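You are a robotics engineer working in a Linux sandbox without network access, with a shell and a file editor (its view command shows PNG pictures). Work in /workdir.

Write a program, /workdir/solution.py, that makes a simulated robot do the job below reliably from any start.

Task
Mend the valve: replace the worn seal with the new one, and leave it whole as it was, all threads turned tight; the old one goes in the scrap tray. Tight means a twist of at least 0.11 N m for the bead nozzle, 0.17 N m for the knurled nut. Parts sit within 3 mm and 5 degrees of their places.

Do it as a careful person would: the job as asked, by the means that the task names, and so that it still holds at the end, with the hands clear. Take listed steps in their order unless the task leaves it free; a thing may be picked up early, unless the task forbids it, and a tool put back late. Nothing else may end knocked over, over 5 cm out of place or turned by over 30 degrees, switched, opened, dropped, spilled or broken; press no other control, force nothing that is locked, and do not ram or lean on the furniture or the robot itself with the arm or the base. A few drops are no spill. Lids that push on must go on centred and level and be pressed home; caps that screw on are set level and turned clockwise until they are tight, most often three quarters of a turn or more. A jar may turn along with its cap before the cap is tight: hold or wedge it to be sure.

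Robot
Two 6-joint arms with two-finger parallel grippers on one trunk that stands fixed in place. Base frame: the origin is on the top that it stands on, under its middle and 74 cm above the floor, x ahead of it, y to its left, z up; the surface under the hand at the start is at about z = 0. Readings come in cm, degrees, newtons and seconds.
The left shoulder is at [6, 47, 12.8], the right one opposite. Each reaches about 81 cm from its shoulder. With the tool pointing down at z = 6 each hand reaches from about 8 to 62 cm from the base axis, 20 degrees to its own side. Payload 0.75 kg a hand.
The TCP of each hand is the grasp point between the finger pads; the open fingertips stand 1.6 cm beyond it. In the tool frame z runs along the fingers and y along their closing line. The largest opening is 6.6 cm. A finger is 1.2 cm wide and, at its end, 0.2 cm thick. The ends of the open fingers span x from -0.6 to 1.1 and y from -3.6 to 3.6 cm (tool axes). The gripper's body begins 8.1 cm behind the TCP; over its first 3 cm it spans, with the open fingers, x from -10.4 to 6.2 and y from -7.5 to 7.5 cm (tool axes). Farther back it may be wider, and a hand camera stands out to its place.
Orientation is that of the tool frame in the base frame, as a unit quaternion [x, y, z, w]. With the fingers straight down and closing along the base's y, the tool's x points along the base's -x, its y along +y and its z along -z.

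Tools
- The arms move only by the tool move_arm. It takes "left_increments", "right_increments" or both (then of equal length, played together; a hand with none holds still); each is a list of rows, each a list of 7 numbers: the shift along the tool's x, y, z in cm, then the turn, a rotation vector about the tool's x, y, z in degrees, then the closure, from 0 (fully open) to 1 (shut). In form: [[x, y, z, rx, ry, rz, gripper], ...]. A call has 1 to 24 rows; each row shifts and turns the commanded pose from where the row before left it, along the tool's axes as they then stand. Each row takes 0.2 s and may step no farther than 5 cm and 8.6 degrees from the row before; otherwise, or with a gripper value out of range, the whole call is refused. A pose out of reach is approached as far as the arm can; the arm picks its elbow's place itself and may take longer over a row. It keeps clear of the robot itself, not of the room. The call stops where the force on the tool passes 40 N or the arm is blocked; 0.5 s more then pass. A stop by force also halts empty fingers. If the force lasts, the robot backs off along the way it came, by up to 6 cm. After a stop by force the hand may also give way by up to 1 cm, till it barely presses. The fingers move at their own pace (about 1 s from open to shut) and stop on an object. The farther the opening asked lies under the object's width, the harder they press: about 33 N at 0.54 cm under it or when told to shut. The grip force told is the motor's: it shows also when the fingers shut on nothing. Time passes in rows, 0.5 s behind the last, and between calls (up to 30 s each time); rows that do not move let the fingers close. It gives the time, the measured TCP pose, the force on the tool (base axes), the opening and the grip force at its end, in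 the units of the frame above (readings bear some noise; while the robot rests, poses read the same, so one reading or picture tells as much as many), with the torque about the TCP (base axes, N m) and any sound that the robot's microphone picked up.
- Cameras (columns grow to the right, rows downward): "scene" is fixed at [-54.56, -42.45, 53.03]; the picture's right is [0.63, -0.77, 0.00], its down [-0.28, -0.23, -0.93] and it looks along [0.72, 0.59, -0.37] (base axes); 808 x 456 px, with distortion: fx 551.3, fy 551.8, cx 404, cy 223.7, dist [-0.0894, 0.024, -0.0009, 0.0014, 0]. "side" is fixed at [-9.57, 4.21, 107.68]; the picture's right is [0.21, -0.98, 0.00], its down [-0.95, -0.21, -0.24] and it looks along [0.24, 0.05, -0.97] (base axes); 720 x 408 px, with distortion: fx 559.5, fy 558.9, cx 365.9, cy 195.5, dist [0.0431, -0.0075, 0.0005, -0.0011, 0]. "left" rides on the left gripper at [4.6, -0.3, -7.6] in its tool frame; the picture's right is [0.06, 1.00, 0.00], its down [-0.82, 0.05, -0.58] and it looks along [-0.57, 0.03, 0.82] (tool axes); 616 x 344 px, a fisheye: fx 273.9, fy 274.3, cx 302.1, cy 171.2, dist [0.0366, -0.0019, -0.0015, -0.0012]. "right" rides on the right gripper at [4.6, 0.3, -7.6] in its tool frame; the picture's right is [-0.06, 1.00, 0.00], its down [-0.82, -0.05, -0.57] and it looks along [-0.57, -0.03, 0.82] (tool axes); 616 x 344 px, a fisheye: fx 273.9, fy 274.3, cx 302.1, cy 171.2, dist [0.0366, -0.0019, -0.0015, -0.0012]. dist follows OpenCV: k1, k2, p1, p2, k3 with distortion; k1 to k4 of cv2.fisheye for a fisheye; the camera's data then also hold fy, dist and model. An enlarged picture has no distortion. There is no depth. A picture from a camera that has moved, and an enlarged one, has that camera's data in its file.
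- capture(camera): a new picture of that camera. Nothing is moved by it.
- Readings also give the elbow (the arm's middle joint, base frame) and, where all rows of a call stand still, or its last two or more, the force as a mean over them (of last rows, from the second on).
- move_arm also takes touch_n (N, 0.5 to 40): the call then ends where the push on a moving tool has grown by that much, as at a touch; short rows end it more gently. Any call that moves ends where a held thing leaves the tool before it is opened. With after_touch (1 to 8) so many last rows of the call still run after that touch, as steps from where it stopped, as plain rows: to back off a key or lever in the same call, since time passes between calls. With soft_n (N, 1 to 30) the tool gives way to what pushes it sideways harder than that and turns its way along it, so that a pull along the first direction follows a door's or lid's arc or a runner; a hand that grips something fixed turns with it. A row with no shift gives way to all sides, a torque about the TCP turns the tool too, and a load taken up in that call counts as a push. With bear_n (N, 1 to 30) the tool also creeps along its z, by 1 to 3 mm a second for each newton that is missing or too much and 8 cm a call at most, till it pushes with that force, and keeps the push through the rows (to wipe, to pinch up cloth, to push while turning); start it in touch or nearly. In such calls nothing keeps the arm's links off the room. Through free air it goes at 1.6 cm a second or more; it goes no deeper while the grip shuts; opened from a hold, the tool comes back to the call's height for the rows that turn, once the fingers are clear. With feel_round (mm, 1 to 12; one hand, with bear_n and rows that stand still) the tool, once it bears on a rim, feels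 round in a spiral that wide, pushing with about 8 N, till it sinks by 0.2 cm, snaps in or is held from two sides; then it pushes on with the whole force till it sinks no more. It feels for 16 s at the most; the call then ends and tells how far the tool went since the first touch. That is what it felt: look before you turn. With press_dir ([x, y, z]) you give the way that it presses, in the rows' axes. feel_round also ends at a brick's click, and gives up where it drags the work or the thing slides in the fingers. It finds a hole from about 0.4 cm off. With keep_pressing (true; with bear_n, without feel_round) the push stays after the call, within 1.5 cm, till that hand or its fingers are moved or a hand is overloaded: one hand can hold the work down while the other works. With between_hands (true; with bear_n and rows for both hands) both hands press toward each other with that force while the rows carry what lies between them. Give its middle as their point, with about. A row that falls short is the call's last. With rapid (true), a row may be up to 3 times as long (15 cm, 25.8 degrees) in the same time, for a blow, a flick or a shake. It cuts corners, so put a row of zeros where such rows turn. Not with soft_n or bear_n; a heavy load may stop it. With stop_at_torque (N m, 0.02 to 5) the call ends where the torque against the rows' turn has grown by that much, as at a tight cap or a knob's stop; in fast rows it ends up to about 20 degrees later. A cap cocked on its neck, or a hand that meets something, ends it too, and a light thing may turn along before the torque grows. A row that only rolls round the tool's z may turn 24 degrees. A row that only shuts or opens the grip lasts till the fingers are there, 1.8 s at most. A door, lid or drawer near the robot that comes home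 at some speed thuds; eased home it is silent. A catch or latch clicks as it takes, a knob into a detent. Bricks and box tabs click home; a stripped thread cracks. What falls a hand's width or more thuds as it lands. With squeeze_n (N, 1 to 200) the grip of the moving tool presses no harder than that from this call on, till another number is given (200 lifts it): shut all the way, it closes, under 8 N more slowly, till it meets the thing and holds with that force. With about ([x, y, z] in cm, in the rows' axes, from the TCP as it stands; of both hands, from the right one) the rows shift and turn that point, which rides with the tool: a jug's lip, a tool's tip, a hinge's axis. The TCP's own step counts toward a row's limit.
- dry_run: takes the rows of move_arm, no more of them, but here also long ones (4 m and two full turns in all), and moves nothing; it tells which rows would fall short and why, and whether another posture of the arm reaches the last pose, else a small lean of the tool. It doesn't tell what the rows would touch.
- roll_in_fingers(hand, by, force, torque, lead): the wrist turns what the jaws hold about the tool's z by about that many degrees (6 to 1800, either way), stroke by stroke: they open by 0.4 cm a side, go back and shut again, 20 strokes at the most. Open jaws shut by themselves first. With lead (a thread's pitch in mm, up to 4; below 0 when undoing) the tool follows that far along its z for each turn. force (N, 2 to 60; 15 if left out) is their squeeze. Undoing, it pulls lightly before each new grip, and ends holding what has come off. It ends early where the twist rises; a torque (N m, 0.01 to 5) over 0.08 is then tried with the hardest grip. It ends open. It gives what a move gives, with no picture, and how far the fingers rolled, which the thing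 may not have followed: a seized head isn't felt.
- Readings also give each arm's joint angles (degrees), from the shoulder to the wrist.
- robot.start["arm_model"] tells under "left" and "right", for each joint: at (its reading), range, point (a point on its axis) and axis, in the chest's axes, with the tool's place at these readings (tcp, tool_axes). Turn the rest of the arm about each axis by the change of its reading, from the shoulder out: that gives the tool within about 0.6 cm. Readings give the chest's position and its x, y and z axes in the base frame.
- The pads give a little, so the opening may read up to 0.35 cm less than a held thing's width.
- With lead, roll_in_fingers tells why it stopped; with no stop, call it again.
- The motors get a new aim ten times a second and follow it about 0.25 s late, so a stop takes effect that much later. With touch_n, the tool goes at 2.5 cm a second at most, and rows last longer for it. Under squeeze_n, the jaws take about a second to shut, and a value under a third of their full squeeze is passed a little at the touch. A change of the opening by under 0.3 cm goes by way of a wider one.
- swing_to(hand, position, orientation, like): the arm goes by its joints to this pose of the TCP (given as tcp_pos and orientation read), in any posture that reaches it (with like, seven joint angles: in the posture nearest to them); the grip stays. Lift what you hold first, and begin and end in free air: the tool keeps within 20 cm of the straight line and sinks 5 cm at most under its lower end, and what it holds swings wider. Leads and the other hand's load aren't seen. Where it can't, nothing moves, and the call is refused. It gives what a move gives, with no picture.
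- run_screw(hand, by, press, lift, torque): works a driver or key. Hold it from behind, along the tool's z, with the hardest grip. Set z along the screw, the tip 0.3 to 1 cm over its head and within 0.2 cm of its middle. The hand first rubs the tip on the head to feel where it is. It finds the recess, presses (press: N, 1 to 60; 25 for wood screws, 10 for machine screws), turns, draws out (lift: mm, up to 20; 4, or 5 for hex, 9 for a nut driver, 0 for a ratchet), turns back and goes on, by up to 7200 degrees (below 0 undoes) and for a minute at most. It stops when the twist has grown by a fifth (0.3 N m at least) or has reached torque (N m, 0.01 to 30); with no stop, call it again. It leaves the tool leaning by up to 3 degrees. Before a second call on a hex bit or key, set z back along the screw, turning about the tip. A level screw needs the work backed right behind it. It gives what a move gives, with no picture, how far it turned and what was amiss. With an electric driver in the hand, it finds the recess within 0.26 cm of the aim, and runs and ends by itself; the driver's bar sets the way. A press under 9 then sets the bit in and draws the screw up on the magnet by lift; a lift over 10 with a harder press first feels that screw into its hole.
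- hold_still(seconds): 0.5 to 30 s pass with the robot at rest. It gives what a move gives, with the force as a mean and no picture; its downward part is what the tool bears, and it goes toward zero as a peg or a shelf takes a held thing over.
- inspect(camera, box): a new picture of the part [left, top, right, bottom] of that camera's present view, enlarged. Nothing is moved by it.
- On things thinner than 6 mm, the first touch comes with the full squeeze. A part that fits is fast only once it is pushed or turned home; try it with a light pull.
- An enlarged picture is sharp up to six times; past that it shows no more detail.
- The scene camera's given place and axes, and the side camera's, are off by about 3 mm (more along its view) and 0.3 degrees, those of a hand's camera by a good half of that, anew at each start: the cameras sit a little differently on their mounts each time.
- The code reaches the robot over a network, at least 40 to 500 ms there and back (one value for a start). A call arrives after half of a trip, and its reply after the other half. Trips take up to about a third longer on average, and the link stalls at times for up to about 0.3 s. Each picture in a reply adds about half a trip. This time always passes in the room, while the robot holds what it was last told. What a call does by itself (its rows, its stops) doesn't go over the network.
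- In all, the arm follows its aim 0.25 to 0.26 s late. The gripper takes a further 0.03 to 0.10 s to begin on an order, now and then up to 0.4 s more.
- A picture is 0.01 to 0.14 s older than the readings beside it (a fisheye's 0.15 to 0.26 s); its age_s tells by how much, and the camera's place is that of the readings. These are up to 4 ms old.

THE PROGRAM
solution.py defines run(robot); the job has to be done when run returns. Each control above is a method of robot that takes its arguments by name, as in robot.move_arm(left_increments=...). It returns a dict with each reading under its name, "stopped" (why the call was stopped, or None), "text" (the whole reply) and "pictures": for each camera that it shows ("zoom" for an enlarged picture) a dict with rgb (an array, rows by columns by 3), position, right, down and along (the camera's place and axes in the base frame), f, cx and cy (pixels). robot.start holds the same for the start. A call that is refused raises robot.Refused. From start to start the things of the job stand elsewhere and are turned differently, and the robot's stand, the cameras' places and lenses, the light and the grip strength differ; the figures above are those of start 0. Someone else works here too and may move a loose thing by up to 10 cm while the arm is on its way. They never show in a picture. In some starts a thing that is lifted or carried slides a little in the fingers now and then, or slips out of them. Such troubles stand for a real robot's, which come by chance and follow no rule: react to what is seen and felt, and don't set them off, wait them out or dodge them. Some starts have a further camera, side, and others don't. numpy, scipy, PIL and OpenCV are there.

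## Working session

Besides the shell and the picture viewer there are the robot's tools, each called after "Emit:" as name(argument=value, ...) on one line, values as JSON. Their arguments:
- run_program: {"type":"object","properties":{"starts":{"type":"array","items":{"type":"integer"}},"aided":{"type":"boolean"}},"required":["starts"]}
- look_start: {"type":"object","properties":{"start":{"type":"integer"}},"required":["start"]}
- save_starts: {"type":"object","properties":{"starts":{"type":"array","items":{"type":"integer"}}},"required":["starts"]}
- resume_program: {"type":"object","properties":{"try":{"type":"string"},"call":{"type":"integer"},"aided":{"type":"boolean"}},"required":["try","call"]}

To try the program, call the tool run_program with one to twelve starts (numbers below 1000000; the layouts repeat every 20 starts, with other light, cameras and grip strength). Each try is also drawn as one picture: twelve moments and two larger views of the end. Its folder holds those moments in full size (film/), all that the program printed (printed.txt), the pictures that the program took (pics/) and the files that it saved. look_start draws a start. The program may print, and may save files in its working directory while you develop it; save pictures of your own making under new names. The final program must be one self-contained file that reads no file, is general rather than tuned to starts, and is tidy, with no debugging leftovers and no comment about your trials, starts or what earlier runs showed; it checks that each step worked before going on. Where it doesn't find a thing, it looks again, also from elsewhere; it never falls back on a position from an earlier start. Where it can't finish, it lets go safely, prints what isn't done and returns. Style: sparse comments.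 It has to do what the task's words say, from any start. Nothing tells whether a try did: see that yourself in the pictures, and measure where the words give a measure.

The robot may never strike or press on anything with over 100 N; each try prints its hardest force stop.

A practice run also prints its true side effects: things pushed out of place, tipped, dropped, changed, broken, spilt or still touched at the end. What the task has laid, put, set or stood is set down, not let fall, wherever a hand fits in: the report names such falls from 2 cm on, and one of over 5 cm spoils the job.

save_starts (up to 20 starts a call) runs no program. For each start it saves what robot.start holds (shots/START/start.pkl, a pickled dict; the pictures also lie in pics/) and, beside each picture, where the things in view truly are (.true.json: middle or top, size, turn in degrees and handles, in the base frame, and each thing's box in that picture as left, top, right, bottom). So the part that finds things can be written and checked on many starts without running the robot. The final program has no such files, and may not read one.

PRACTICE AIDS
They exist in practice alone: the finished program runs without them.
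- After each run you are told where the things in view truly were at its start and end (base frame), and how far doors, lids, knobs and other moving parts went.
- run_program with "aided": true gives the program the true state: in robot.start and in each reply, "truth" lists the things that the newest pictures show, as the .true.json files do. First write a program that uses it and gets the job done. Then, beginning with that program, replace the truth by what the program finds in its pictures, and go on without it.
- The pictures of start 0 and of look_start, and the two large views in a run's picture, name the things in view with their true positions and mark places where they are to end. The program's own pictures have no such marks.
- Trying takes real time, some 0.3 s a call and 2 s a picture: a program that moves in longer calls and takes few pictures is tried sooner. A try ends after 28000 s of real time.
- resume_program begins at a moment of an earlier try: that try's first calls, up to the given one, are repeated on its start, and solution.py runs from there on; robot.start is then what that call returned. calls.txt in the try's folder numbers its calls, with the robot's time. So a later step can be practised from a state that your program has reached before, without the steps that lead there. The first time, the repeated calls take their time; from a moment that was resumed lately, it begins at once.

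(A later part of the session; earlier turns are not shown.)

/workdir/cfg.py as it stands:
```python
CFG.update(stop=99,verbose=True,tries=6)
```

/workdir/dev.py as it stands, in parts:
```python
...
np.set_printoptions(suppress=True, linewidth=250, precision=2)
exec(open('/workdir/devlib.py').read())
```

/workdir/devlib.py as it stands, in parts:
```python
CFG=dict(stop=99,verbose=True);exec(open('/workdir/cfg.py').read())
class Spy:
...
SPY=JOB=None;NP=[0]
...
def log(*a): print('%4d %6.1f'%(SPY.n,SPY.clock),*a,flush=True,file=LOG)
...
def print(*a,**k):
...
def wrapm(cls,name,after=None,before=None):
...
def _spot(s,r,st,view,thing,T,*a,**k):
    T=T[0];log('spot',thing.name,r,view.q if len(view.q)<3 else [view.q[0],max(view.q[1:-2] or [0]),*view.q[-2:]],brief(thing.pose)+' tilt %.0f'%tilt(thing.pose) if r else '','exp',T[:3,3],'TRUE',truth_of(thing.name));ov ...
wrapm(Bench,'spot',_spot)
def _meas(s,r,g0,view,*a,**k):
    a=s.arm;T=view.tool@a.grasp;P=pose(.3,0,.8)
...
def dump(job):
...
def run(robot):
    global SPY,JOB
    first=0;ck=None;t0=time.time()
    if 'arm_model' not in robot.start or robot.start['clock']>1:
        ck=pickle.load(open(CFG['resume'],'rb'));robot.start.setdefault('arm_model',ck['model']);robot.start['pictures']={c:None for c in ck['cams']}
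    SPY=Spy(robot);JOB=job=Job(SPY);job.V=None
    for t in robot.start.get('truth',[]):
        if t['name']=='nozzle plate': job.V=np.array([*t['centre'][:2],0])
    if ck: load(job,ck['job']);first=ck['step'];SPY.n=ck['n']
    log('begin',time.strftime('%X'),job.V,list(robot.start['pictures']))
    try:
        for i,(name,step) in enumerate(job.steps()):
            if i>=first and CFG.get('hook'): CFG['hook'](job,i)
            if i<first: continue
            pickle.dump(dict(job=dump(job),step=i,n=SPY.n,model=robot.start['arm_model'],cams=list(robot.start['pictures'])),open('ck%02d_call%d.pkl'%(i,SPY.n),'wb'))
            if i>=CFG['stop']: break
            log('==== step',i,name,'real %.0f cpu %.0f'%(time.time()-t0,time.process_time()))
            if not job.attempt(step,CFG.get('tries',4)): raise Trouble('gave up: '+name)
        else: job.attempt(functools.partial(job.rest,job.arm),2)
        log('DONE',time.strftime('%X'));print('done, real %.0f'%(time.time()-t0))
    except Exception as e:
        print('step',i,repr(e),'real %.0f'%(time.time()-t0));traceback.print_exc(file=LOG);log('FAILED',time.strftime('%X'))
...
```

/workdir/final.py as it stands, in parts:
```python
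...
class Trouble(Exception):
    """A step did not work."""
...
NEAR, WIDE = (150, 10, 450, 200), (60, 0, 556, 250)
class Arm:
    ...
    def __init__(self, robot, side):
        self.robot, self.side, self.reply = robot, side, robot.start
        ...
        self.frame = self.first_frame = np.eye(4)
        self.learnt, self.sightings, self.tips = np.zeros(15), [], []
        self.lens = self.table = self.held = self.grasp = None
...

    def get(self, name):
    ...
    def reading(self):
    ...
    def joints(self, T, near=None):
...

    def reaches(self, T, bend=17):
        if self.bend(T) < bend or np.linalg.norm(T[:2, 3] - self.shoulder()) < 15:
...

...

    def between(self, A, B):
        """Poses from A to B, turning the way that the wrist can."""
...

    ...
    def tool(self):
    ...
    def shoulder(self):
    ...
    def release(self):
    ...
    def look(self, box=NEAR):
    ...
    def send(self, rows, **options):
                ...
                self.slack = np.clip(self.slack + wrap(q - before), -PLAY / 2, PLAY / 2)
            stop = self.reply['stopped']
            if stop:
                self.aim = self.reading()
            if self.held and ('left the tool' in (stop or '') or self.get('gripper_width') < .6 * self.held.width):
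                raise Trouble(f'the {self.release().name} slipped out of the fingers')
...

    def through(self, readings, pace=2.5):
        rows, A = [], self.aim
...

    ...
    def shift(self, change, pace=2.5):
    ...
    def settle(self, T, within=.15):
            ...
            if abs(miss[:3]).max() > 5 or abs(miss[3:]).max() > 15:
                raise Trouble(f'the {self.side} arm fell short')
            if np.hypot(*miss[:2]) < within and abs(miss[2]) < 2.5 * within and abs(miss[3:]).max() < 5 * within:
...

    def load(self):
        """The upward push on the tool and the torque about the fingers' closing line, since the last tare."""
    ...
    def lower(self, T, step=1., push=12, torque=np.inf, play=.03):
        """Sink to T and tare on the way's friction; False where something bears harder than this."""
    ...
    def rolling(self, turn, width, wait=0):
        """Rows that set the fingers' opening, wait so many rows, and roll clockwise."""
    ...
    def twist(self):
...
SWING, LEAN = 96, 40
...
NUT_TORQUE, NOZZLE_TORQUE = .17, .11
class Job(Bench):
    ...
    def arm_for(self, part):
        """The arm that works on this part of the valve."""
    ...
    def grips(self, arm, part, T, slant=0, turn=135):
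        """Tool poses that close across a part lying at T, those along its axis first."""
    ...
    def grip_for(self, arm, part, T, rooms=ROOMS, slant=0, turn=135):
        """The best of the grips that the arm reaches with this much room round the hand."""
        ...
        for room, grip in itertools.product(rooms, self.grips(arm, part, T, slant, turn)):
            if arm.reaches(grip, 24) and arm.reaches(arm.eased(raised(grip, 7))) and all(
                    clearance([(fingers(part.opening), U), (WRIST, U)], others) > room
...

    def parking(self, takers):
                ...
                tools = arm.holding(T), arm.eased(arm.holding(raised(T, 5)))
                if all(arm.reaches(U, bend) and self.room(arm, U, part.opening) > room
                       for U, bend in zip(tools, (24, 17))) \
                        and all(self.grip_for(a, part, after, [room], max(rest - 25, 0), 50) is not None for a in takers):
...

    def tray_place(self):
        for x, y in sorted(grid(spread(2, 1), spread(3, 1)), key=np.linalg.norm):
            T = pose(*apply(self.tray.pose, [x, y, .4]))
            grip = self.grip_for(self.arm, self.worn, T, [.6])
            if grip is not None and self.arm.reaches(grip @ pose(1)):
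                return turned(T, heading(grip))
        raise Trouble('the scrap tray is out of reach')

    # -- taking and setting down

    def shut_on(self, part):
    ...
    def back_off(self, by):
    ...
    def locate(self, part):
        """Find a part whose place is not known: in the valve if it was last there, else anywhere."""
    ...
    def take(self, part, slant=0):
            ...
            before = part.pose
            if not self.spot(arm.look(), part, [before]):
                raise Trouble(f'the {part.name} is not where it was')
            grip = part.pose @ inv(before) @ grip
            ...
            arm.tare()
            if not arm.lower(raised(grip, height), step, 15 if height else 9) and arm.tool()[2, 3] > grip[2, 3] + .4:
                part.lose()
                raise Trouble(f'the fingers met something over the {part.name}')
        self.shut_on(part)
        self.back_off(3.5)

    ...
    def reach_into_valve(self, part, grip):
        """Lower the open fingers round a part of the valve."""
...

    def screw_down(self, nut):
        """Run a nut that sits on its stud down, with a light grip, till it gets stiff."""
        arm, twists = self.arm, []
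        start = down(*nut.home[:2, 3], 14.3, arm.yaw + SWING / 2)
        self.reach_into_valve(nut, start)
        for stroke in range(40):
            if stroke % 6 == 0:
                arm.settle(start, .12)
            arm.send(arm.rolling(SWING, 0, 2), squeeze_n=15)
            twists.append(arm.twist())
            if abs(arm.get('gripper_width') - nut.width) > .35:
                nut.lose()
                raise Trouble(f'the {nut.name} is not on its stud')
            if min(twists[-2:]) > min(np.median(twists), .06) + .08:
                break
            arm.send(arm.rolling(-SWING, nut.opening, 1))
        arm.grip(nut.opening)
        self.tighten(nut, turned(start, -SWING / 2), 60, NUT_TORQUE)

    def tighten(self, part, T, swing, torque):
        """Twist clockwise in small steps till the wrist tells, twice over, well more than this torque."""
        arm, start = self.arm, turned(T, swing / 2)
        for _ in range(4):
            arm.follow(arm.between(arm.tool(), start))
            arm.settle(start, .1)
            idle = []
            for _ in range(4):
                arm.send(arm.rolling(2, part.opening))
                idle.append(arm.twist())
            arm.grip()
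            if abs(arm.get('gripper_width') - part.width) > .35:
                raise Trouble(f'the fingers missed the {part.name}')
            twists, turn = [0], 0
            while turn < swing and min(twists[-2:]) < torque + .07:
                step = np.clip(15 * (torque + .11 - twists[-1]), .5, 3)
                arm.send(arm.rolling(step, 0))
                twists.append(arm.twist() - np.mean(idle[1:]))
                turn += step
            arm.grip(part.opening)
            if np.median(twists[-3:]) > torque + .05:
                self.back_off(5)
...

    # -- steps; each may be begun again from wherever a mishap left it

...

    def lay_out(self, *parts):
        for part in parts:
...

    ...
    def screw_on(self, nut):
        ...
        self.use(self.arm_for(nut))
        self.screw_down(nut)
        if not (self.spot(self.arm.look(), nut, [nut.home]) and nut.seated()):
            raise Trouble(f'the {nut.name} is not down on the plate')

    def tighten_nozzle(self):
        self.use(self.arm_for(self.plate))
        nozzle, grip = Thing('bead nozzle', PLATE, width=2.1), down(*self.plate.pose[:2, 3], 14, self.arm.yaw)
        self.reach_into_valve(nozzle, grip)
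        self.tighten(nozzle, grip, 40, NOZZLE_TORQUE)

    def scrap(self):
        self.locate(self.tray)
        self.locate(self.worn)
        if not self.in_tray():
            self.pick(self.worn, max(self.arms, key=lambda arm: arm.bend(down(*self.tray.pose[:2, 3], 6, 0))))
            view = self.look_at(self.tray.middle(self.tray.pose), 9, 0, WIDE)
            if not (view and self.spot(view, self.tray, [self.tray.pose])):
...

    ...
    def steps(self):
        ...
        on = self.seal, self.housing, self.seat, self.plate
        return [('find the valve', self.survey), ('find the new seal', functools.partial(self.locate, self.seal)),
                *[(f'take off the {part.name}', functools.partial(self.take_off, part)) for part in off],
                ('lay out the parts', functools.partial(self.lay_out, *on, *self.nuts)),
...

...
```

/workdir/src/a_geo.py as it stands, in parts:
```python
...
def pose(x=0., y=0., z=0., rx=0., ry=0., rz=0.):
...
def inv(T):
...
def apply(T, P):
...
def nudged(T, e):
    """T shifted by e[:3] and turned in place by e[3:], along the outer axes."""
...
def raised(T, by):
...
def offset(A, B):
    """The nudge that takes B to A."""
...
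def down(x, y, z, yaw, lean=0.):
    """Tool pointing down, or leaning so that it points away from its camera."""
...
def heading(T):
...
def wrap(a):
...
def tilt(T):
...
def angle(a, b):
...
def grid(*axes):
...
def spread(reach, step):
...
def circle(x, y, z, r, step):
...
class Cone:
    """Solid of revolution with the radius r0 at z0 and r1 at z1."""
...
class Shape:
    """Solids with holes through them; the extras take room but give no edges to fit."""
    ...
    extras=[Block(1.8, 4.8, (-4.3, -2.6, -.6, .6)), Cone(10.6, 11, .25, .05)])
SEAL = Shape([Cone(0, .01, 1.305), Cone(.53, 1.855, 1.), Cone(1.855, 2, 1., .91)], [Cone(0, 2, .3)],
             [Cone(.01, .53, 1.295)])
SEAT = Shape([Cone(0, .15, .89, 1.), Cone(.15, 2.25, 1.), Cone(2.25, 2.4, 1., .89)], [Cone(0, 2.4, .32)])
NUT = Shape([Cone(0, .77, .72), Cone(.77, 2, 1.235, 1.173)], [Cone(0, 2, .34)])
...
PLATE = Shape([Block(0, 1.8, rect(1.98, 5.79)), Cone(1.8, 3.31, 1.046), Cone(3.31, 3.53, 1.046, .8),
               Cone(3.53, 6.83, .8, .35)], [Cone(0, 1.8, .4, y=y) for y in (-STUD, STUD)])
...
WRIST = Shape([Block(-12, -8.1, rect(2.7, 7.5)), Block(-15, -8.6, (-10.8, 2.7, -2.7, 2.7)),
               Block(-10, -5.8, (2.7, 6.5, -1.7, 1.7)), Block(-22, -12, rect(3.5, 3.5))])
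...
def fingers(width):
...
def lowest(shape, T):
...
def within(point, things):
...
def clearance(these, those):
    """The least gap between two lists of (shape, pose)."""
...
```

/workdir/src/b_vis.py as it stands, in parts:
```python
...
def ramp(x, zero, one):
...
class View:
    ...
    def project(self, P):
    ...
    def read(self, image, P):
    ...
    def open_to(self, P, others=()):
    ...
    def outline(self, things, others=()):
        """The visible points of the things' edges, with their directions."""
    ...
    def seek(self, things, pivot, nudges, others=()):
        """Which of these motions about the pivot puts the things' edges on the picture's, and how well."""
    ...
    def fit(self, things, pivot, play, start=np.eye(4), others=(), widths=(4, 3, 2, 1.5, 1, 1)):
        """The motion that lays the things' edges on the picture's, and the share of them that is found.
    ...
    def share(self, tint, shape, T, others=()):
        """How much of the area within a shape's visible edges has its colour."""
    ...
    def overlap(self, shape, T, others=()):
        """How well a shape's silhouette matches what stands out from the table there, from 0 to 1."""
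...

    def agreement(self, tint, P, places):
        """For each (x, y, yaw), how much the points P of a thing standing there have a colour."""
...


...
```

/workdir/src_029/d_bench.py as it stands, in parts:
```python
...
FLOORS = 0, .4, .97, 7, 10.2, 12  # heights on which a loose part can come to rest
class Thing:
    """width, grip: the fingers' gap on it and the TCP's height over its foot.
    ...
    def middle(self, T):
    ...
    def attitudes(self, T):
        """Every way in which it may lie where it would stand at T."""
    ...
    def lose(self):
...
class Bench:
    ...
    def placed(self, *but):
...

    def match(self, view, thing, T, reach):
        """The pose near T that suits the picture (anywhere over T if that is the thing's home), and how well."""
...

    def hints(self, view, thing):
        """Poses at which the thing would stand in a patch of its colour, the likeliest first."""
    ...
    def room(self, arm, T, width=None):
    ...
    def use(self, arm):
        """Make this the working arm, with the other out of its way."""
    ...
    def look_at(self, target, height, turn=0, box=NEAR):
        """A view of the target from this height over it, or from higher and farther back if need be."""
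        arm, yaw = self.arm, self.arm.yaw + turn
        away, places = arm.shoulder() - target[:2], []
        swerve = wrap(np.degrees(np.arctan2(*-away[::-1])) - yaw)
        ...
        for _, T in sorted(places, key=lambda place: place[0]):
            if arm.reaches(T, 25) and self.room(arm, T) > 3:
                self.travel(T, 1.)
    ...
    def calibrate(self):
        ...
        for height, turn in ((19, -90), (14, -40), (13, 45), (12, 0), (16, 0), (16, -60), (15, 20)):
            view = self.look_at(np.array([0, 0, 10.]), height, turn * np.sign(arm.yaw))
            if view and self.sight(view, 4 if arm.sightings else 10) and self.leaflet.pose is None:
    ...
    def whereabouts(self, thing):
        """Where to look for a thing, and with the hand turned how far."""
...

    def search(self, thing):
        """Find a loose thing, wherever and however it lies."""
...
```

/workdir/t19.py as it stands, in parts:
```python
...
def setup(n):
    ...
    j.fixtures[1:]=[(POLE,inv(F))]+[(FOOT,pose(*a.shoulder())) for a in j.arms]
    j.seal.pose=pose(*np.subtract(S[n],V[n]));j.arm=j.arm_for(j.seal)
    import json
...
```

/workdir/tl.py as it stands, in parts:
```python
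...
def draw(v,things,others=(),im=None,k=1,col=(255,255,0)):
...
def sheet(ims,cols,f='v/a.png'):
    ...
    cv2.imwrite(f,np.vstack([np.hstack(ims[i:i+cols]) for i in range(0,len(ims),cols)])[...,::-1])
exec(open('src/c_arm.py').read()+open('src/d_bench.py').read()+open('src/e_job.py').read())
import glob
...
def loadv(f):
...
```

View /workdir/v/a.png

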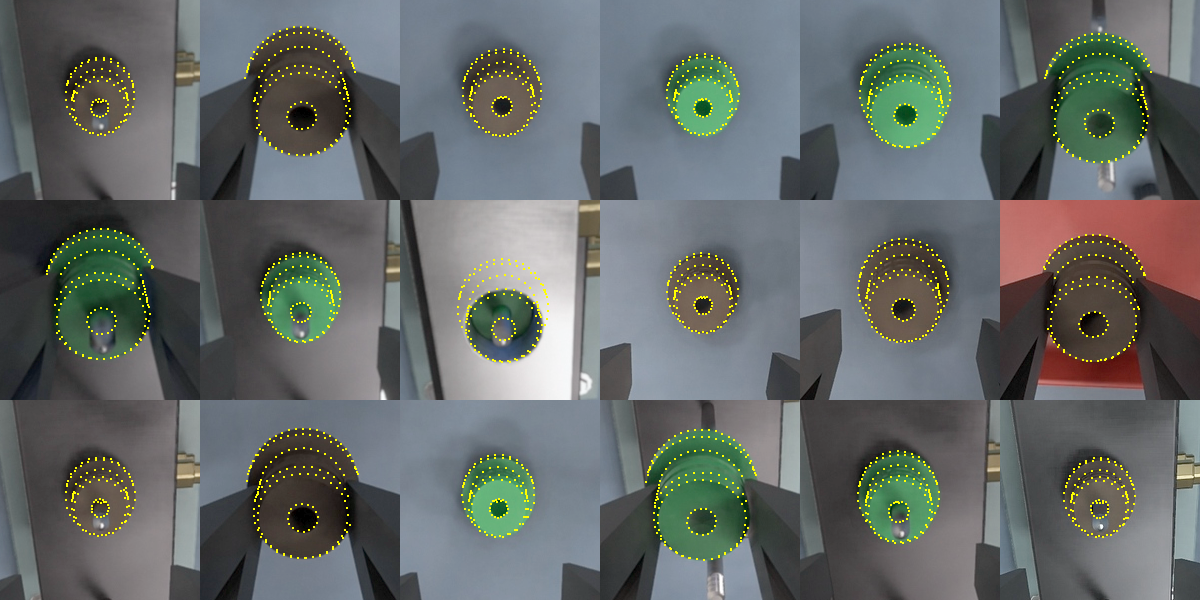

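```bash
cd /workdir; cat > ed.py <<'E'
def sub(f,a,b):
    f='src/'+f+'.py';s=open(f).read();assert s.count(a)==1,(f,a,s.count(a));open(f,'w').write(s.replace(a,b))
def cut(f,a,z,b):
    f='src/'+f+'.py';s=open(f).read();assert s.count(a)==1,(f,a,s.count(a));i=s.index(a);k=s.index(z,i+len(a));open(f,'w').write(s[:i]+b+s[k:])
E
python3 - <<'E'
from ed import *
cut('a_geo','SEAL = Shape(','SEAT = ','''SEAL = Shape([Cone(0, .53, 1.3), Cone(.53, 1.855, 1.), Cone(1.855, 2, 1., .91)], [Cone(0, 2, .3)])
''')
sub('b_vis','''    def agreement(self, tint, P, places):''','''    def ring_shades(self, T, radii):
        """Colours along circles about T's z axis."""
        P = np.array([circle(0, 0, 0, 1, .13)[:, :3] * r for r in radii])
        return cv2.remap(self.grey, self.project(apply(T, P)).astype(np.float32), None, cv2.INTER_LINEAR)

    def agreement(self, tint, P, places):''')

sub('c_arm','''        self.learnt, self.sightings, self.tips = np.zeros(15), [], []''','''        self.learnt, self.sightings, self.tips, self.barred = np.zeros(15), [], [], []''')
cut('c_arm','    def reaches(self, T, bend=17):','    def between(','''    def reaches(self, T, spare=0):
        """Whether the arm gets to T, with so many degrees to spare in its joints and clear of itself."""
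        if self.bend(T) < 17 + spare \\
                or any((abs(offset(self.frame @ T, U)) < np.repeat([2.5, 20], 3)).all() for U in self.barred):
            return False
        q = self.joints(self.frame @ T) - self.learnt[:6]
        near = 15.5 + 3.5 * ramp(abs(q[5]), 10, 30) * (T[2, 3] < 8)
        return ((q > self.limits[:, 0] + 3 + spare) & (q < self.limits[:, 1] - 3 - spare)).all() \\
            and q[2] < 150 and abs(q[3]) < 80 and q[4] > 20 and np.linalg.norm(T[:2, 3] - self.shoulder()) > near

    def eased(self, T):
        """T, leaned away from the shoulder if the arm cannot reach it otherwise."""
        x, y = T[:2, 3] - self.shoulder()
        for lean in np.arange(0, 30, .5):
            U = nudged(T, np.array([0, 0, 0, y, -x, 0]) * lean / np.hypot(x, y))
            if self.bend(U) > 18 and (tilt(T) > 170 or self.joints(self.frame @ U)[4] < self.limits[4, 1] - 8):
                break
        return U

''')
cut('c_arm',"            stop = self.reply['stopped']",'    def through(','''            stop, short = self.reply['stopped'] or '', 'out of reach' in self.reply['text']
            if short:
                self.barred.append(self.aim)
            if stop or short:
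                self.aim = self.reading()
            if self.held and ('left the tool' in stop or self.get('gripper_width') < .6 * self.held.width):
                raise Trouble(f'the {self.release().name} slipped out of the fingers')
            if stop or short:
                raise Trouble(f'the {self.side} arm was stopped')

''')
sub('c_arm','''                raise Trouble(f'the {self.side} arm fell short')''','''                self.aim = self.reading()
                raise Trouble(f'the {self.side} arm fell short')''')

cut('d_bench','    def match(self, view, thing, T, reach):','    def hints(','''    def grounded(self, thing, T):
        """T, at rest on whatever lies under it."""
        others, (x, y, z) = self.placed(thing), thing.middle(T)
        floor = max(f for f in FLOORS if f == 0 or f < z and within([x, y, f - .1], others))
        return raised(T, floor - lowest(thing.shape, T))

    def match(self, view, thing, T, reach):
        """The pose near T that suits the picture (anywhere over T if that is the thing's home), and how well."""
        if T is thing.home:
            heights, tips = np.arange(0, thing.entry - T[2, 3] + .3, .1), spread(15 * thing.long, 1.5)
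            nudges, play = grid([0], [0], heights, tips, [0], [0]), [.12, .12, 1, 3, 1, 1 if thing.long else .1]
            pivot = T
        else:
            T, across, tipped = self.grounded(thing, T), spread(reach, max(.1, reach / 15)), 25 < tilt(T) < 155
            turns = spread(10, 10) if tipped else spread(6 * reach * thing.long, 1.5)
            nudges = grid(across, across, [0], [0], [0], turns)
            play = [reach, reach, .4, .05, .05, 5 * reach if thing.long or tipped else .05]
            pivot = pose(*thing.middle(T))
        things, others = [(thing.shape, T)], self.placed(thing)
        M, quality = view.fit(things, pivot, play, view.seek(things, pivot, nudges, others)[0], others)
        return M @ T, quality

    def plausible(self, view, thing, T):
        """Whether a thing could lie loose at T, and be seen there."""
        others = self.placed(thing)
        return abs(T[2, 3] - self.grounded(thing, T)[2, 3]) < 1.3 and (
            thing.long or view.open_to(thing.middle(T)[None] + (0, 0, .5), others)[0]
            and clearance([(thing.shape, raised(T, .5))], others) > -.5)

    def spot(self, view, thing, poses, reach=1.):
        """Look for a thing near any of these poses, and note where it is."""
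        others, best, found = self.placed(thing), 0, None
        for start in poses:
            T, quality = self.match(view, thing, start, reach)
            if quality > .52 and view.share(thing.tint, thing.shape, T, others) > .3 \\
                    and (start is thing.home or self.plausible(view, thing, T)):
                score = quality + view.overlap(thing.shape, T, others)
                best, found = max((best, found), (score, T), key=lambda one: one[0])
        thing.lose()
        if found is not None and thing is self.seat and (len(poses) > 1 or tilt(found) > 25):
            found = self.right_way_round(view, found)
        thing.pose = found
        return found is not None

    def right_way_round(self, view, T):
        """The seat's pose T, or T end for end: only at its foot has the bore a lead-in."""
        ends = T, T @ pose(z=2 * SEAT.middle[2], ry=180)
        near, far = sorted(ends, key=lambda U: apply(inv(U), view.camera[:3, 3])[2])
        eye = apply(inv(near), view.camera[:3, 3])
        if -eye[2] * view.f / (eye @ eye) < 16:
            return min(ends, key=lambda U: angle(U[:3, 2], self.seat.last[:3, 2]))
        bore, mouth, face = view.ring_shades(near, (.27, .36, .48))
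        contrast = lambda ring: np.linalg.norm(ring - face, axis=1).mean()
        return near if contrast(mouth) > .47 * contrast(bore) else far

''')
sub('d_bench','''        arm, yaw = self.arm, self.arm.yaw + turn
''','''        arm, yaw = self.arm, self.arm.yaw + turn * np.sign(self.arm.yaw)
''')
sub('d_bench','''            if arm.reaches(T, 25) and''','''            if arm.reaches(T, 8) and''')
sub('d_bench','''height, turn * np.sign(arm.yaw))''','''height, turn)''')
s=open('src/d_bench.py').read();i=s.index('    def search(')
open('src/d_bench.py','w').write(s[:i]+'''    def face(self, target):
        """Change to the other arm, if the working one is empty and cannot well get over the target."""
        above = down(*target[:2], 12, 0)
        if not self.arm.held and self.arm.bend(above) < 32:
            self.use(max(self.arms, key=lambda arm: arm.bend(above)))

    def search(self, thing):
        """Find a loose thing, wherever and however it lies."""
        for target, turn in self.whereabouts(thing):
            self.face(target)
            wide = self.look_at(target, 15, turn, WIDE)
            for T in self.hints(wide, thing)[:3] if wide else ():
                self.face(T[:3, 3])
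                close = self.look_at(thing.middle(T), 10, turn, WIDE if thing is self.tray else NEAR)
                if close and self.spot(close, thing, thing.attitudes(T), 1.5):
                    return
        raise Trouble(f'the {thing.name} is nowhere to be seen')
''')

sub('e_job','''            if arm.reaches(grip, 24) and''','''            if arm.reaches(grip, 9) and''')
sub('e_job','''                if all(arm.reaches(U, bend) and self.room(arm, U, part.opening) > room
                       for U, bend in zip(tools, (24, 17))) \\''','''                if all(arm.reaches(U, spare) and self.room(arm, U, part.opening) > room
                       for U, spare in zip(tools, (7, 0))) \\''')
cut('e_job','    def tray_place(self):','    # -- taking and setting','''    def tray_place(self):
        arm, places = self.arm, apply(self.tray.pose, grid(spread(2.5, .5), spread(4, .5), [.4]))
        cramped = np.maximum(20 - np.linalg.norm(places[:, :2] - arm.shoulder(), axis=1), 0)
        for place in places[np.argsort(np.linalg.norm(places - places[0], axis=1) + 2 * cramped)]:
            grip = self.grip_for(arm, self.worn, pose(*place), [.7])
            if grip is not None and arm.reaches(grip @ pose(.5)):
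                return pose(*place, rz=heading(grip))
        raise Trouble('the scrap tray is out of reach')

''')
sub('e_job','''            if not self.spot(arm.look(), part, [before]):
''','''            if not self.spot(arm.look(), part, [before]) or angle(part.pose[:3, 2], before[:3, 2]) > 90:
''')
sub('e_job','''            if not arm.lower(raised(grip, height), step, 15 if height else 9) and arm.tool()[2, 3] > grip[2, 3] + .4:
                part.lose()
                raise Trouble(f'the fingers met something over the {part.name}')
''','''            if not arm.lower(raised(grip, height), step, 15 if height else 9):
                if arm.tool()[2, 3] > grip[2, 3] + .8:
                    part.lose()
                    raise Trouble(f'the fingers met something over the {part.name}')
                arm.shift(np.array([0, 0, .4, 0, 0, 0]))
''')
cut('e_job','    def screw_down(self, nut):','    # -- steps;','''    def screw_down(self, nut):
        """Run a nut that sits on its stud down with a light grip, and tighten it where it gets stiff."""
        arm, twists = self.arm, []
        start = down(*nut.home[:2, 3], 14.3, arm.yaw + SWING / 2)
        self.reach_into_valve(nut, start)
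        for _ in range(45):
            if len(twists) % 6 == 0:
                arm.settle(start, .12)
            arm.send(arm.rolling(SWING, 0, 2), squeeze_n=15)
            twists.append(arm.twist())
            pushed_aside = np.hypot(*offset(arm.tool(), start)[:2]) > .4
            if abs(arm.get('gripper_width') - nut.width) > .35 and not pushed_aside:
                nut.lose()
                raise Trouble(f'the {nut.name} is not on its stud')
            arm.send(arm.rolling(-SWING, nut.opening, 1))
            if pushed_aside or twists[-1] > min(np.median(twists), .06) + .075:
                if self.tighten(nut, start, SWING, NUT_TORQUE):
                    return
                arm.send(arm.rolling(-SWING, nut.opening))
                twists = []
        raise Trouble(f'the {nut.name} does not get tight')

    def tighten(self, part, start, swing, torque):
        """Twist clockwise in small steps; True where the wrist tells, twice over, well more than this torque."""
        arm, idle, twists, turn = self.arm, [], [0], 0
        arm.settle(start, .1)
        for _ in range(4):
            arm.send(arm.rolling(2, part.opening))
            idle.append(arm.twist())
        arm.grip()
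        if abs(arm.get('gripper_width') - part.width) > .35:
            raise Trouble(f'the fingers missed the {part.name}')
        while turn < swing - 8 and min(twists[-2:]) < torque + .07:
            step = min(np.clip(15 * (torque + .11 - twists[-1]), .5, 3), swing - 8 - turn)
            arm.send(arm.rolling(step, 0))
            twists.append(arm.twist() - np.mean(idle[1:]))
            turn += step
        arm.grip(part.opening)
        return np.median(twists[-3:]) > torque + .05

''')
sub('e_job','''        self.screw_down(nut)
''','''        self.screw_down(nut)
        self.back_off(5)
''')
cut('e_job','    def tighten_nozzle(self):','    def scrap(','''    def tighten_nozzle(self):
        self.use(self.arm_for(self.plate))
        nozzle, grip = Thing('bead nozzle', PLATE, width=2.1), down(*self.plate.pose[:2, 3], 14, self.arm.yaw + 15)
        self.reach_into_valve(nozzle, grip)
        for _ in range(12):
            if self.tighten(nozzle, grip, 45, NOZZLE_TORQUE):
                self.back_off(5)
                return
            self.arm.send(self.arm.rolling(-45, nozzle.opening))
        raise Trouble('the bead nozzle does not get tight')

''')
sub('e_job',"""        return [('find the valve', self.survey), ('find the new seal', functools.partial(self.locate, self.seal)),
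""","""        return [('find the valve', self.survey), ('find the new seal and the tray', self.take_stock),
""")
sub('e_job','''    def lay_out(self, *parts):''','''    def take_stock(self):
        self.locate(self.seal)
        self.locate(self.tray)

    def lay_out(self, *parts):''')
sub('e_job','tries=6','tries=8')
E
grep -n "reaches(" src/*.py | cut -c1-170; grep -A14 ">> tighten" runs/029_start11/log.txt | grep "roll\|tighten" | sed 's/p\[.*y-*[0-9.]* Mz/Mz/; s/F \[.*//' | tr '\n' ' ' | cut -c1-1200
```

```text
src/c_arm.py:76:    def reaches(self, T, spare=0):
src/d_bench.py:221:                        and all(arm.reaches(T) for leg in legs for T in leg[::-3]):
src/d_bench.py:263:            if arm.reaches(T, 8) and self.room(arm, T) > 3:
src/e_job.py:34:            if arm.reaches(grip, 9) and arm.reaches(arm.eased(raised(grip, 7))) and all(
src/e_job.py:55:                if all(arm.reaches(U, spare) and self.room(arm, U, part.opening) > room
src/e_job.py:66:            if grip is not None and arm.reaches(grip @ pose(.5)):
 697 1093.8 >> tighten knurled nut     701 1099.5    roll Mz 0.04   702 1100.4    roll Mz 0.01   703 1101.2    roll Mz 0.0   704 1102.1    roll Mz -0.02   706 1104.4    roll Mz 0.31   707 1105.3    roll Mz 0.33   822 1308.0 >> tighten knurled nut     826 1313.8    roll Mz 0.02   827 1314.7    roll Mz -0.03   828 1315.5    roll Mz -0.01   829 1316.4    roll Mz 0.05   831 1318.6    roll Mz 0.32   832 1319.4    roll Mz 0.32   838 1325.3 ==== step 15 tighten the bead nozzle real 1841 cpu 146  848 1337.0 >> tighten bead nozzle     851 1340.0    roll Mz -0.02   852 1340.9    roll Mz 0.03   853 1341.8    roll Mz 0.01   854 1342.6    roll Mz -0.01   856 1344.7    roll Mz 0.25   857 1345.6    roll Mz 0.3  
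```

```bash
cd /workdir; sed -i "s/    j.seal.pose=pose(\*np.subtract(S\[n\],V\[n\]));/    j.tray.pose=pose(-8.5,33);j.seal.pose=pose(*np.subtract(S[n],V[n]));/" t19.py; python3 - <<'E'
s=open('devlib.py').read()
s=s.replace("view.q if len(view.q)<3 else [view.q[0],max(view.q[1:-2] or [0]),*view.q[-2:]]","view.q if len(view.q)<3 else max(q for q in view.q if not isinstance(q,str))")
s=s.replace("    SPY=Spy(robot);","    if CFG.get('noside'): robot.start['pictures'].pop('side',None)\n    SPY=Spy(robot);")
s=s.replace("wrapm(Bench,'spot',_spot)","wrapm(Bench,'spot',_spot)\nwrapm(Bench,'right_way_round',lambda s,r,st,view,T:log('  way round: flipped',r is not T))")
open('devlib.py','w').write(s)
E
cat > t30.py <<'E'
from tl import *
import t19
j=t19.setup(0);j.fixtures=j.fixtures[:1]
for f,k,c in(('028_start19/v0107',0,(4.09,1.4,.97)),('028_start19/v0117',0,(4.04,.69,.97)),('028_start19/v0127',0,(4.05,1.21,.97)),('028_start5/v0136',0,(4.29,2.77,.97)),('028_start5/v0092',0,(6.9,.18,0)),('028_start5/v0124',0,(6.54,.6,0)),('028_start16/v0090',0,(4.19,-14.33,0)),
  ('029_start12/v0591',3,(4.72,-18,0)),('029_start12/v0511',3,(-9.93,-13.39,0)),('029_start12/v0556',3,None),('029_start12/v0521',3,None),('029_start4/v0553',3,(-.4,20.45,0)),('029_start8/v0460',4,(-16.6,-17.5,0))):
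    v=loadv('runs/'+f+'.pkl');th=j.things[k]
    for x,T in zip(j.things,v.d['poses']): x.pose=T
    th.last=pose();P=th.attitudes(pose(*c)) if c else [th.pose]
    r=j.spot(v,th,P,1.5);print(f,r,r and (th.middle(th.pose),th.pose[:3,2]),[(np.array(t['centre'])-v.d['V'],t['yaw']+90,t['tilt']) for t in v.d['truth'] if t['name']==th.name][-1:])
E
python3 t30.py > t30.out & python3 t19.py; wait; cat t30.out
```

```text
028_start19/v0107 False False [(array([ 33.8, -72.1, -72.8]), -38.0, 54)]
028_start19/v0117 False False [(array([ 33.8, -72.1, -72.8]), -38.0, 54)]
028_start19/v0127 False False [(array([ 33.8, -72.1, -72.8]), -38.0, 54)]
028_start5/v0136 True (array([4.65, 1.31, 2.06]), array([-1.  , -0.02, -0.03])) [(array([6.3, 0.4, 1.2]), 267.0, 90)]
028_start5/v0092 True (array([6.02, 0.39, 1.39]), array([ 0.67, -0.49,  0.56])) [(array([6.2, 0.2, 1.2]), 251.0, 90)]
028_start5/v0124 True (array([6.19, 0.41, 1.29]), array([-0.  ,  1.  , -0.03])) [(array([6.3, 0.4, 1.2]), 267.0, 90)]
028_start16/v0090 True (array([  4.09, -14.29,   1.32]), array([-0.45,  0.7 ,  0.56])) [(array([  4.2, -14.3,   1.3]), 116.0, 90)]
029_start12/v0591 True (array([  4.69, -18.05,   1.11]), array([ 0., -0., -1.])) [(array([  4.9, -18. ,   1.2]), 113.0, 180)]
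029_start12/v0511 True (array([ -9.93, -12.84,   1.11]), array([ 1.  , -0.05,  0.  ])) [(array([ -9.8, -12.6,   1. ]), -2.0, 90)]
029_start12/v0556 True (array([ -4.33, -17.93,   0.85]), array([-0.49,  0.87,  0.  ])) [(array([ -4., -18.,   1.]), 118.0, 90)]
029_start12/v0521 True (array([ -9.97, -12.36,   0.99]), array([-1.  ,  0.02,  0.  ])) [(array([ -9.8, -12.6,   1. ]), -2.0, 90)]
029_start4/v0553 True (array([-0.29, 20.48,  1.13]), array([ 0., -0.,  1.])) [(array([-0.4, 20.5,  1.2]), 29.0, 0)]
029_start8/v0460 True (array([-16.21, -17.85,   1.64]), array([-0.,  0.,  1.])) [(array([-17. , -17.9,   1.6]), -3.0, 0)]Traceback (most recent call last):
  File "/workdir/t19.py", line 35, in <module>
    j.tray.pose=pose(-8.5,33);a=j.arm=j.arms[1];j.worn.pose=None;T=j.tray_place();out+=['tray',T[:2,3]-(-8.5,33),round(heading(T))]
                                                                   ~~~~~~~~~~~~^^
  File "<string>", line 643, in tray_place
tl.Trouble: the scrap tray is out of reach
```

```bash
cd /workdir; cat > t31.py <<'E'
from tl import *
import t19
j=t19.setup(0);j.fixtures=j.fixtures[:1];ims=[]
for f,k,c in(('028_start5/v0136',0,(4.29,2.77,.97)),('028_start5/v0092',0,(6.9,.18,0)),('028_start16/v0090',0,(4.19,-14.33,0))):
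    v=loadv('runs/'+f+'.pkl');th=j.things[k]
    for x,T in zip(j.things,v.d['poses']): x.pose=T
    o=j.placed(th);H=[(T,q,v.overlap(th.shape,T,o)) for T,q in (j.match(v,th,T,1.5) for T in th.attitudes(pose(*c)))]
    H.sort(key=lambda h:-h[1]-h[2])
    for T,q,ov in H[:4]:
        u,w=v.project(th.middle(H[0][0])).round().astype(int);im=np.pad(draw(v,[(NUT,T)],o,k=3),((150,150),(150,150),(0,0)))[3*w:3*w+300,3*u:3*u+300].copy();cv2.putText(im,'%.2f %.2f t%d n%d'%(q,ov,tilt(T),len(v.outline([(NUT,T)],o))),(1,16),0,.6,(255,0,0),2);ims.append(im)
sheet(ims,4)
for n in (0,4):
  j=t19.setup(n);a=j.arm=j.arms[1]
  for p in ((0,-2.5),(0,-4),(1.5,-2.5),(2,-3),(1,-4)):
    T=j.tray.pose@pose(*p,.4);out=[]
    for g in j.grips(a,j.worn,T)[:9]:
        out.append('%d:%d,%.1f'%(heading(g),a.reaches(g,9),clearance([(fingers(3.23),g),(WRIST,g)],j.placed(j.worn))))
    print(p,np.linalg.norm(T[:2,3]-a.shoulder()).round(1),a.joints(a.frame@g).round(),*out)
E
python3 t31.py
```

```text
(0, -2.5) 16.6 [ 84. -22. 153.   0.  49.  54.] -90:0,1.0 -105:0,1.0 -75:0,1.0 -119:0,1.0 -59:0,1.0 -135:0,1.0 -45:0,1.0 -150:0,0.9 -29:0,0.9
(0, -4) 18.1 [ 85. -19. 151.   0.  48.  54.] -90:0,1.0 -105:0,0.6 -75:0,0.6 -119:0,0.2 -59:0,0.2 -135:0,-0.1 -45:0,-0.1 -150:0,-0.1 -29:0,-0.1
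(1.5, -2.5) 16.8 [ 79. -22. 153.   0.  49.  49.] -90:0,0.6 -105:0,0.4 -75:0,0.4 -119:0,0.5 -59:0,0.5 -135:0,0.7 -45:0,0.7 -150:0,0.9 -29:0,0.8
(2, -3) 17.3 [ 78. -20. 152.   0.  48.  48.] -90:0,0.2 -105:0,0.1 -75:0,0.1 -119:0,0.2 -59:0,0.2 -135:0,0.2 -45:0,0.2 -150:0,0.5 -29:0,0.5
(1, -4) 18.2 [ 81. -19. 151.   0.  48.  51.] -90:0,1.0 -105:0,0.6 -75:0,0.6 -119:0,0.2 -59:0,0.2 -135:0,-0.1 -45:0,-0.0 -150:0,-0.1 -29:0,-0.1
(0, -2.5) 16.3 [ 45. -23. 154.   0.  49.  15.] -90:0,1.0 -105:0,1.0 -75:0,1.0 -119:0,1.0 -59:0,1.0 -135:0,1.0 -45:0,1.0 -150:0,0.9 -29:0,0.9
(0, -4) 17.3 [ 48. -20. 152.   0.  48.  18.] -90:0,1.0 -105:0,0.6 -75:0,0.6 -119:0,0.2 -59:0,0.2 -135:0,-0.1 -45:0,-0.1 -150:0,-0.1 -29:0,-0.1
(1.5, -2.5) 17.3 [ 41. -20. 152.   0.  48.  11.] -90:0,0.6 -105:0,0.4 -75:0,0.4 -119:0,0.5 -59:0,0.5 -135:0,0.7 -45:0,0.7 -150:0,0.9 -29:0,0.8
(2, -3) 18.1 [ 42. -19. 151.   0.  48.  11.] -90:0,0.2 -105:0,0.1 -75:0,0.1 -119:0,0.2 -59:0,0.2 -135:0,0.2 -45:0,0.2 -150:0,0.5 -29:0,0.5
(1, -4) 18.0 [ 46. -19. 151.   0.  48.  16.] -90:0,1.0 -105:0,0.6 -75:0,0.6 -119:0,0.2 -59:0,0.2 -135:0,-0.1 -45:0,-0.0 -150:0,-0.1 -29:0,-0.1
```

View /workdir/v/a.png

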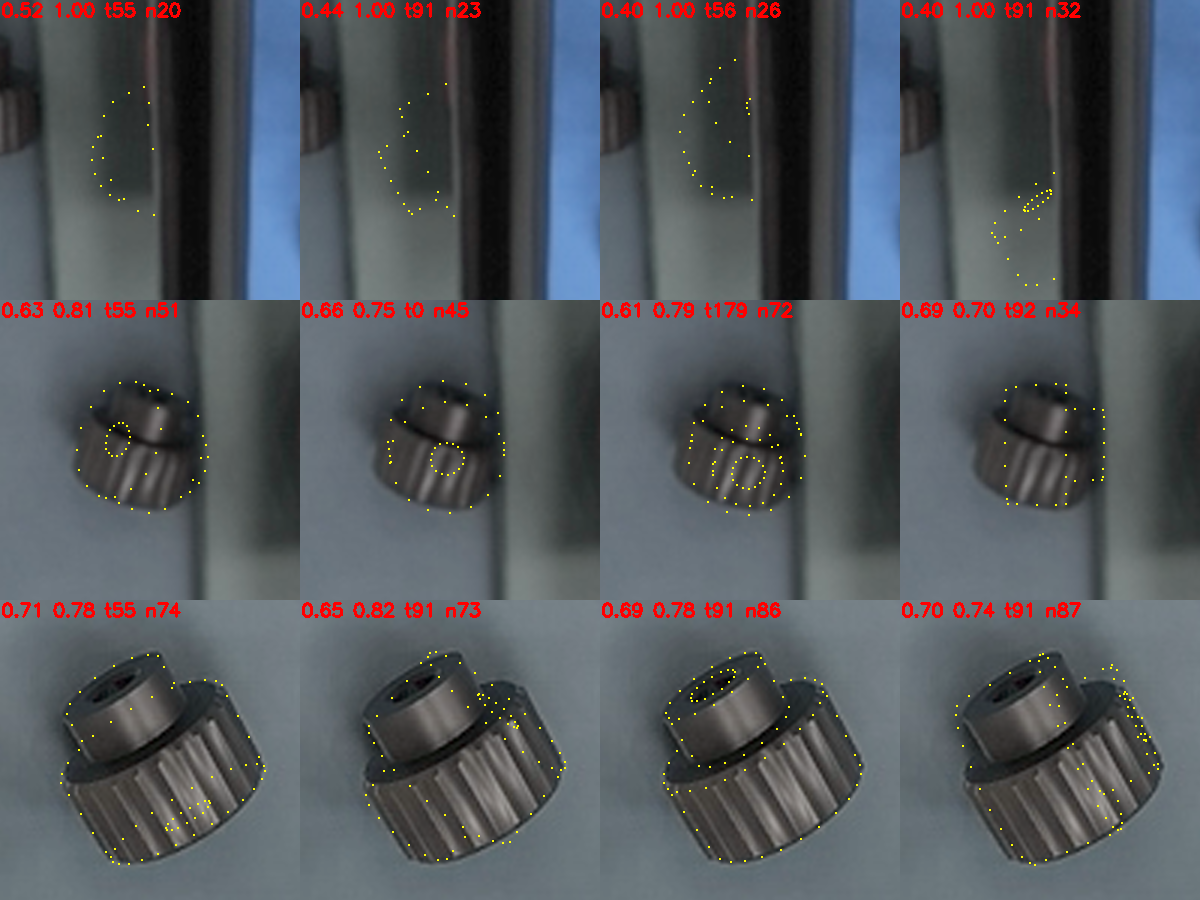

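```bash
cd /workdir; cat > t25.py <<'E'
from tl import *
cases=[c for c in pickle.load(open('cases_tip.pkl','rb')) if c[1]==0 and c[0][-8:-4] not in('0194','0552')]+[('runs/028_start5/v0092.pkl',0,np.array([6.2,.2,1.2]),90)];rng=np.random.default_rng(int(sys.argv[1]))
import t19
j=t19.setup(0)
def sharp(v,things,others,sig,pw):
    gx,gy=(cv2.Sobel(v.grey,cv2.CV_32F,*d)/8 for d in((1,0),(0,1)))
    E=v.outline(things,others)
    if len(E)<10: return 0
    uv=v.project(E[:,:3]);d=v.project(E[:,:3]+.01*E[:,3:])-uv;n=d[:,::-1]*(-1,1);n/=np.linalg.norm(n,axis=1)[:,None]+1e-12
    best=0
    for k in sig:
        X=(uv+k*n).astype(np.float32)[None];a,b=(cv2.remap(g,X,None,cv2.INTER_LINEAR)[0] for g in(gx,gy));full=np.sqrt((a**2+b**2).sum(1))
        best=np.maximum(best,(np.linalg.norm(a*n[:,:1]+b*n[:,1:],axis=1)/(full+1e-3))**pw*full/(full+.3))
    return best.mean()
res=[]
for n,(f,k,c,tl) in enumerate(cases):
    v=loadv(f);th=j.things[k]
    for t,T in zip(j.things,v.d['poses']): t.pose=T if T is not None and np.linalg.norm(T[:3,3]-c)>3 else None
    if k==0 and j.things[0].pose is not None: th=j.things[1]
    j.fixtures=j.fixtures[:1];T0=pose(*(c[:2]+rng.normal(0,.3,2)),0,rz=rng.uniform(0,360));others=j.placed(th)
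    fits=[j.match(v,th,T,1.5) for T in th.attitudes(T0)];yaw=min((t for t in v.d['truth'] if t['name']==th.name),key=lambda t:np.linalg.norm(t['centre']-v.d['V']-c))['yaw']+90
    res.append((f,yaw,c,tl,[(T,q,len(v.outline([(NUT,T)],others)),v.overlap(NUT,T,others),v.seek([(NUT,T)],T,np.zeros((1,6)),others)[1],sharp(v,[(NUT,T)],others,[0],8),sharp(v,[(NUT,T)],others,[0],30),sharp(v,[(NUT,T)],others,[-1,0,1],30)) for T,q in fits]))
pickle.dump(res,open('res%s.pkl'%sys.argv[1],'wb'))
E
time (OMP_NUM_THREADS=1 python3 t25.py 0 & OMP_NUM_THREADS=1 python3 t25.py 1; wait)
cat > t26.py <<'E'
from tl import *
res=sorted(pickle.load(open('res0.pkl','rb'))+pickle.load(open('res1.pkl','rb')),key=lambda r:r[0])
keys=dict(old=lambda h:(h[1]-.45)*h[2],q_ov=lambda h:h[1]+h[3])
for i in(4,5,6,7):
    for lam in(0,.3,.6): keys['s%d+%.1f'%(i,lam)]=lambda h,i=i,lam=lam:h[i]+lam*h[3]
for name,key in keys.items():
    bad=[];M=[]
    for f,yaw,c,tl,H in res:
        ok=lambda T:abs(tilt(T)-tl)<10 and (tl!=90 or abs(wrap(2*(heading(T)-yaw))/2)<20)
        h=max(H,key=key);T=h[0]
        if not ok(T): bad.append('%s:%d/%d'%(f[14:-4],tilt(T),tl))
        M.append(max([key(h) for h in H if ok(h[0])] or [0])-max(key(h) for h in H if not ok(h[0])))
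    print(name,len(bad),len(res),np.percentile(M,[10,25,50]),bad)
E
python3 t26.py
```

```text
old 4 60 [ 0.9   5.28 11.94] ['13/v0090:91/90', '16/v0090:92/90', '5/v0189:91/90', '5/v0189:56/90']
q_ov 5 60 [0.   0.07 0.16] ['16/v0090:91/90', '5/v0133:92/90', '5/v0133:55/90', '5/v0189:56/90', '5/v0189:56/90']
s4+0.0 14 60 [-0.08  0.    0.06] ['13/v0084:56/90', '13/v0084:56/90', '13/v0090:91/90', '13/v0090:92/90', '13/v0102:91/90', '5/v0092:91/90', '5/v0092:91/90', '5/v0097:91/90', '5/v0097:92/90', '5/v0105:92/90', '5/v0105:92/90', '5/v0124:91/90', '5/v0124:91/90', '5/v0189:56/90']
s4+0.3 11 60 [-0.03  0.01  0.06] ['13/v0084:56/90', '13/v0084:92/90', '13/v0090:92/90', '13/v0090:91/90', '5/v0092:91/90', '5/v0097:92/90', '5/v0105:92/90', '5/v0105:92/90', '5/v0124:91/90', '5/v0124:91/90', '5/v0189:56/90']
s4+0.6 8 60 [-0.02  0.02  0.07] ['13/v0084:56/90', '13/v0084:92/90', '13/v0090:92/90', '13/v0090:91/90', '5/v0097:92/90', '5/v0124:91/90', '5/v0124:91/90', '5/v0189:56/90']
s5+0.0 8 60 [-0.02  0.04  0.12] ['13/v0084:55/90', '13/v0084:56/90', '13/v0090:91/90', '13/v0090:92/90', '5/v0097:92/90', '5/v0133:56/90', '5/v0189:56/90', '5/v0189:56/90']
s5+0.3 5 60 [0.01 0.08 0.12] ['13/v0084:55/90', '13/v0090:91/90', '13/v0090:91/90', '5/v0189:56/90', '5/v0189:56/90']
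s5+0.6 4 60 [0.04 0.08 0.15] ['13/v0084:56/90', '13/v0090:91/90', '5/v0189:56/90', '5/v0189:56/90']
s6+0.0 8 60 [-0.01  0.03  0.09] ['13/v0084:55/90', '13/v0084:56/90', '13/v0090:91/90', '13/v0090:92/90', '5/v0097:92/90', '5/v0105:92/90', '5/v0189:56/90', '5/v0189:56/90']
s6+0.3 6 60 [0.02 0.07 0.12] ['13/v0084:55/90', '13/v0084:92/90', '13/v0090:91/90', '13/v0090:91/90', '5/v0189:56/90', '5/v0189:56/90']
s6+0.6 5 60 [0.03 0.08 0.14] ['13/v0084:0/90', '13/v0084:92/90', '13/v0090:91/90', '5/v0189:56/90', '5/v0189:56/90']
s7+0.0 6 60 [0.02 0.07 0.1 ] ['13/v0084:55/90', '13/v0084:56/90', '13/v0090:91/90', '13/v0090:92/90', '5/v0189:56/90', '5/v0189:56/90']
s7+0.3 4 60 [0.06 0.09 0.13] ['13/v0084:56/90', '13/v0084:92/90', '5/v0189:56/90', '5/v0189:56/90']
s7+0.6 4 60 [0.06 0.1  0.16] ['13/v0084:56/90', '13/v0084:92/90', '5/v0189:56/90', '5/v0189:56/90']
real	5m14.630s
user	8m45.234s
sys	0m1.615s
```

```bash
cd /workdir; cat >> t26.py <<'E'
print()
for name,key in dict(q_ov=keys['q_ov'],old_ov=lambda h:(h[1]-.45)*h[2]**.5/8+.6*h[3],s7=keys['s7+0.6'],all=lambda h:h[1]+h[7]+h[3]).items():
    out=[]
    for f,yaw,c,tl,H in res[::2]:
        ok=lambda T:abs(tilt(T)-tl)<10 and (tl!=90 or abs(wrap(2*(heading(T)-yaw))/2)<20)
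        out.append('%s:%.2f'%(f[14:-4].replace('/v0','/'),max([key(h) for h in H if ok(h[0])] or [0])-max(key(h) for h in H if not ok(h[0]))))
    print(name,*out)
E
python3 t26.py | tail -4
```

```text
q_ov 13/084:0.01 13/090:0.08 13/094:0.16 13/102:0.14 13/136:0.19 13/140:0.22 13/147:0.21 16/090:0.04 16/094:0.16 5/092:0.00 5/097:0.21 5/105:0.25 5/124:0.06 5/133:-0.02 5/189:-0.10 7/094:0.06 7/098:0.02 7/104:0.08 7/138:0.07 7/142:0.11 7/149:0.17 7/178:0.08 7/183:0.25 7/189:0.22 12/556:0.24 12/561:0.23 12/812:0.29 12/822:0.31 12/827:0.22 12/832:0.32
old_ov 13/084:0.06 13/090:0.05 13/094:0.18 13/102:0.18 13/136:0.19 13/140:0.25 13/147:0.27 16/090:0.04 16/094:0.17 5/092:0.04 5/097:0.19 5/105:0.22 5/124:0.05 5/133:0.03 5/189:-0.03 7/094:0.13 7/098:0.08 7/104:0.13 7/138:0.12 7/142:0.16 7/149:0.21 7/178:0.07 7/183:0.26 7/189:0.26 12/556:0.23 12/561:0.19 12/812:0.28 12/822:0.30 12/827:0.24 12/832:0.39
s7 13/084:-0.06 13/090:0.05 13/094:0.14 13/102:0.12 13/136:0.17 13/140:0.16 13/147:0.19 16/090:0.17 16/094:0.27 5/092:0.08 5/097:0.14 5/105:0.19 5/124:0.12 5/133:0.14 5/189:-0.17 7/094:0.10 7/098:0.07 7/104:0.09 7/138:0.14 7/142:0.07 7/149:0.13 7/178:0.15 7/183:0.29 7/189:0.19 12/556:0.17 12/561:0.17 12/812:0.31 12/822:0.42 12/827:0.16 12/832:0.18
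all 13/084:-0.00 13/090:0.08 13/094:0.31 13/102:0.27 13/136:0.39 13/140:0.38 13/147:0.40 16/090:0.21 16/094:0.40 5/092:0.12 5/097:0.32 5/105:0.39 5/124:0.17 5/133:0.10 5/189:-0.24 7/094:0.17 7/098:0.09 7/104:0.16 7/138:0.20 7/142:0.18 7/149:0.26 7/178:0.29 7/183:0.55 7/189:0.41 12/556:0.41 12/561:0.32 12/812:0.56 12/822:0.74 12/827:0.38 12/832:0.50
```

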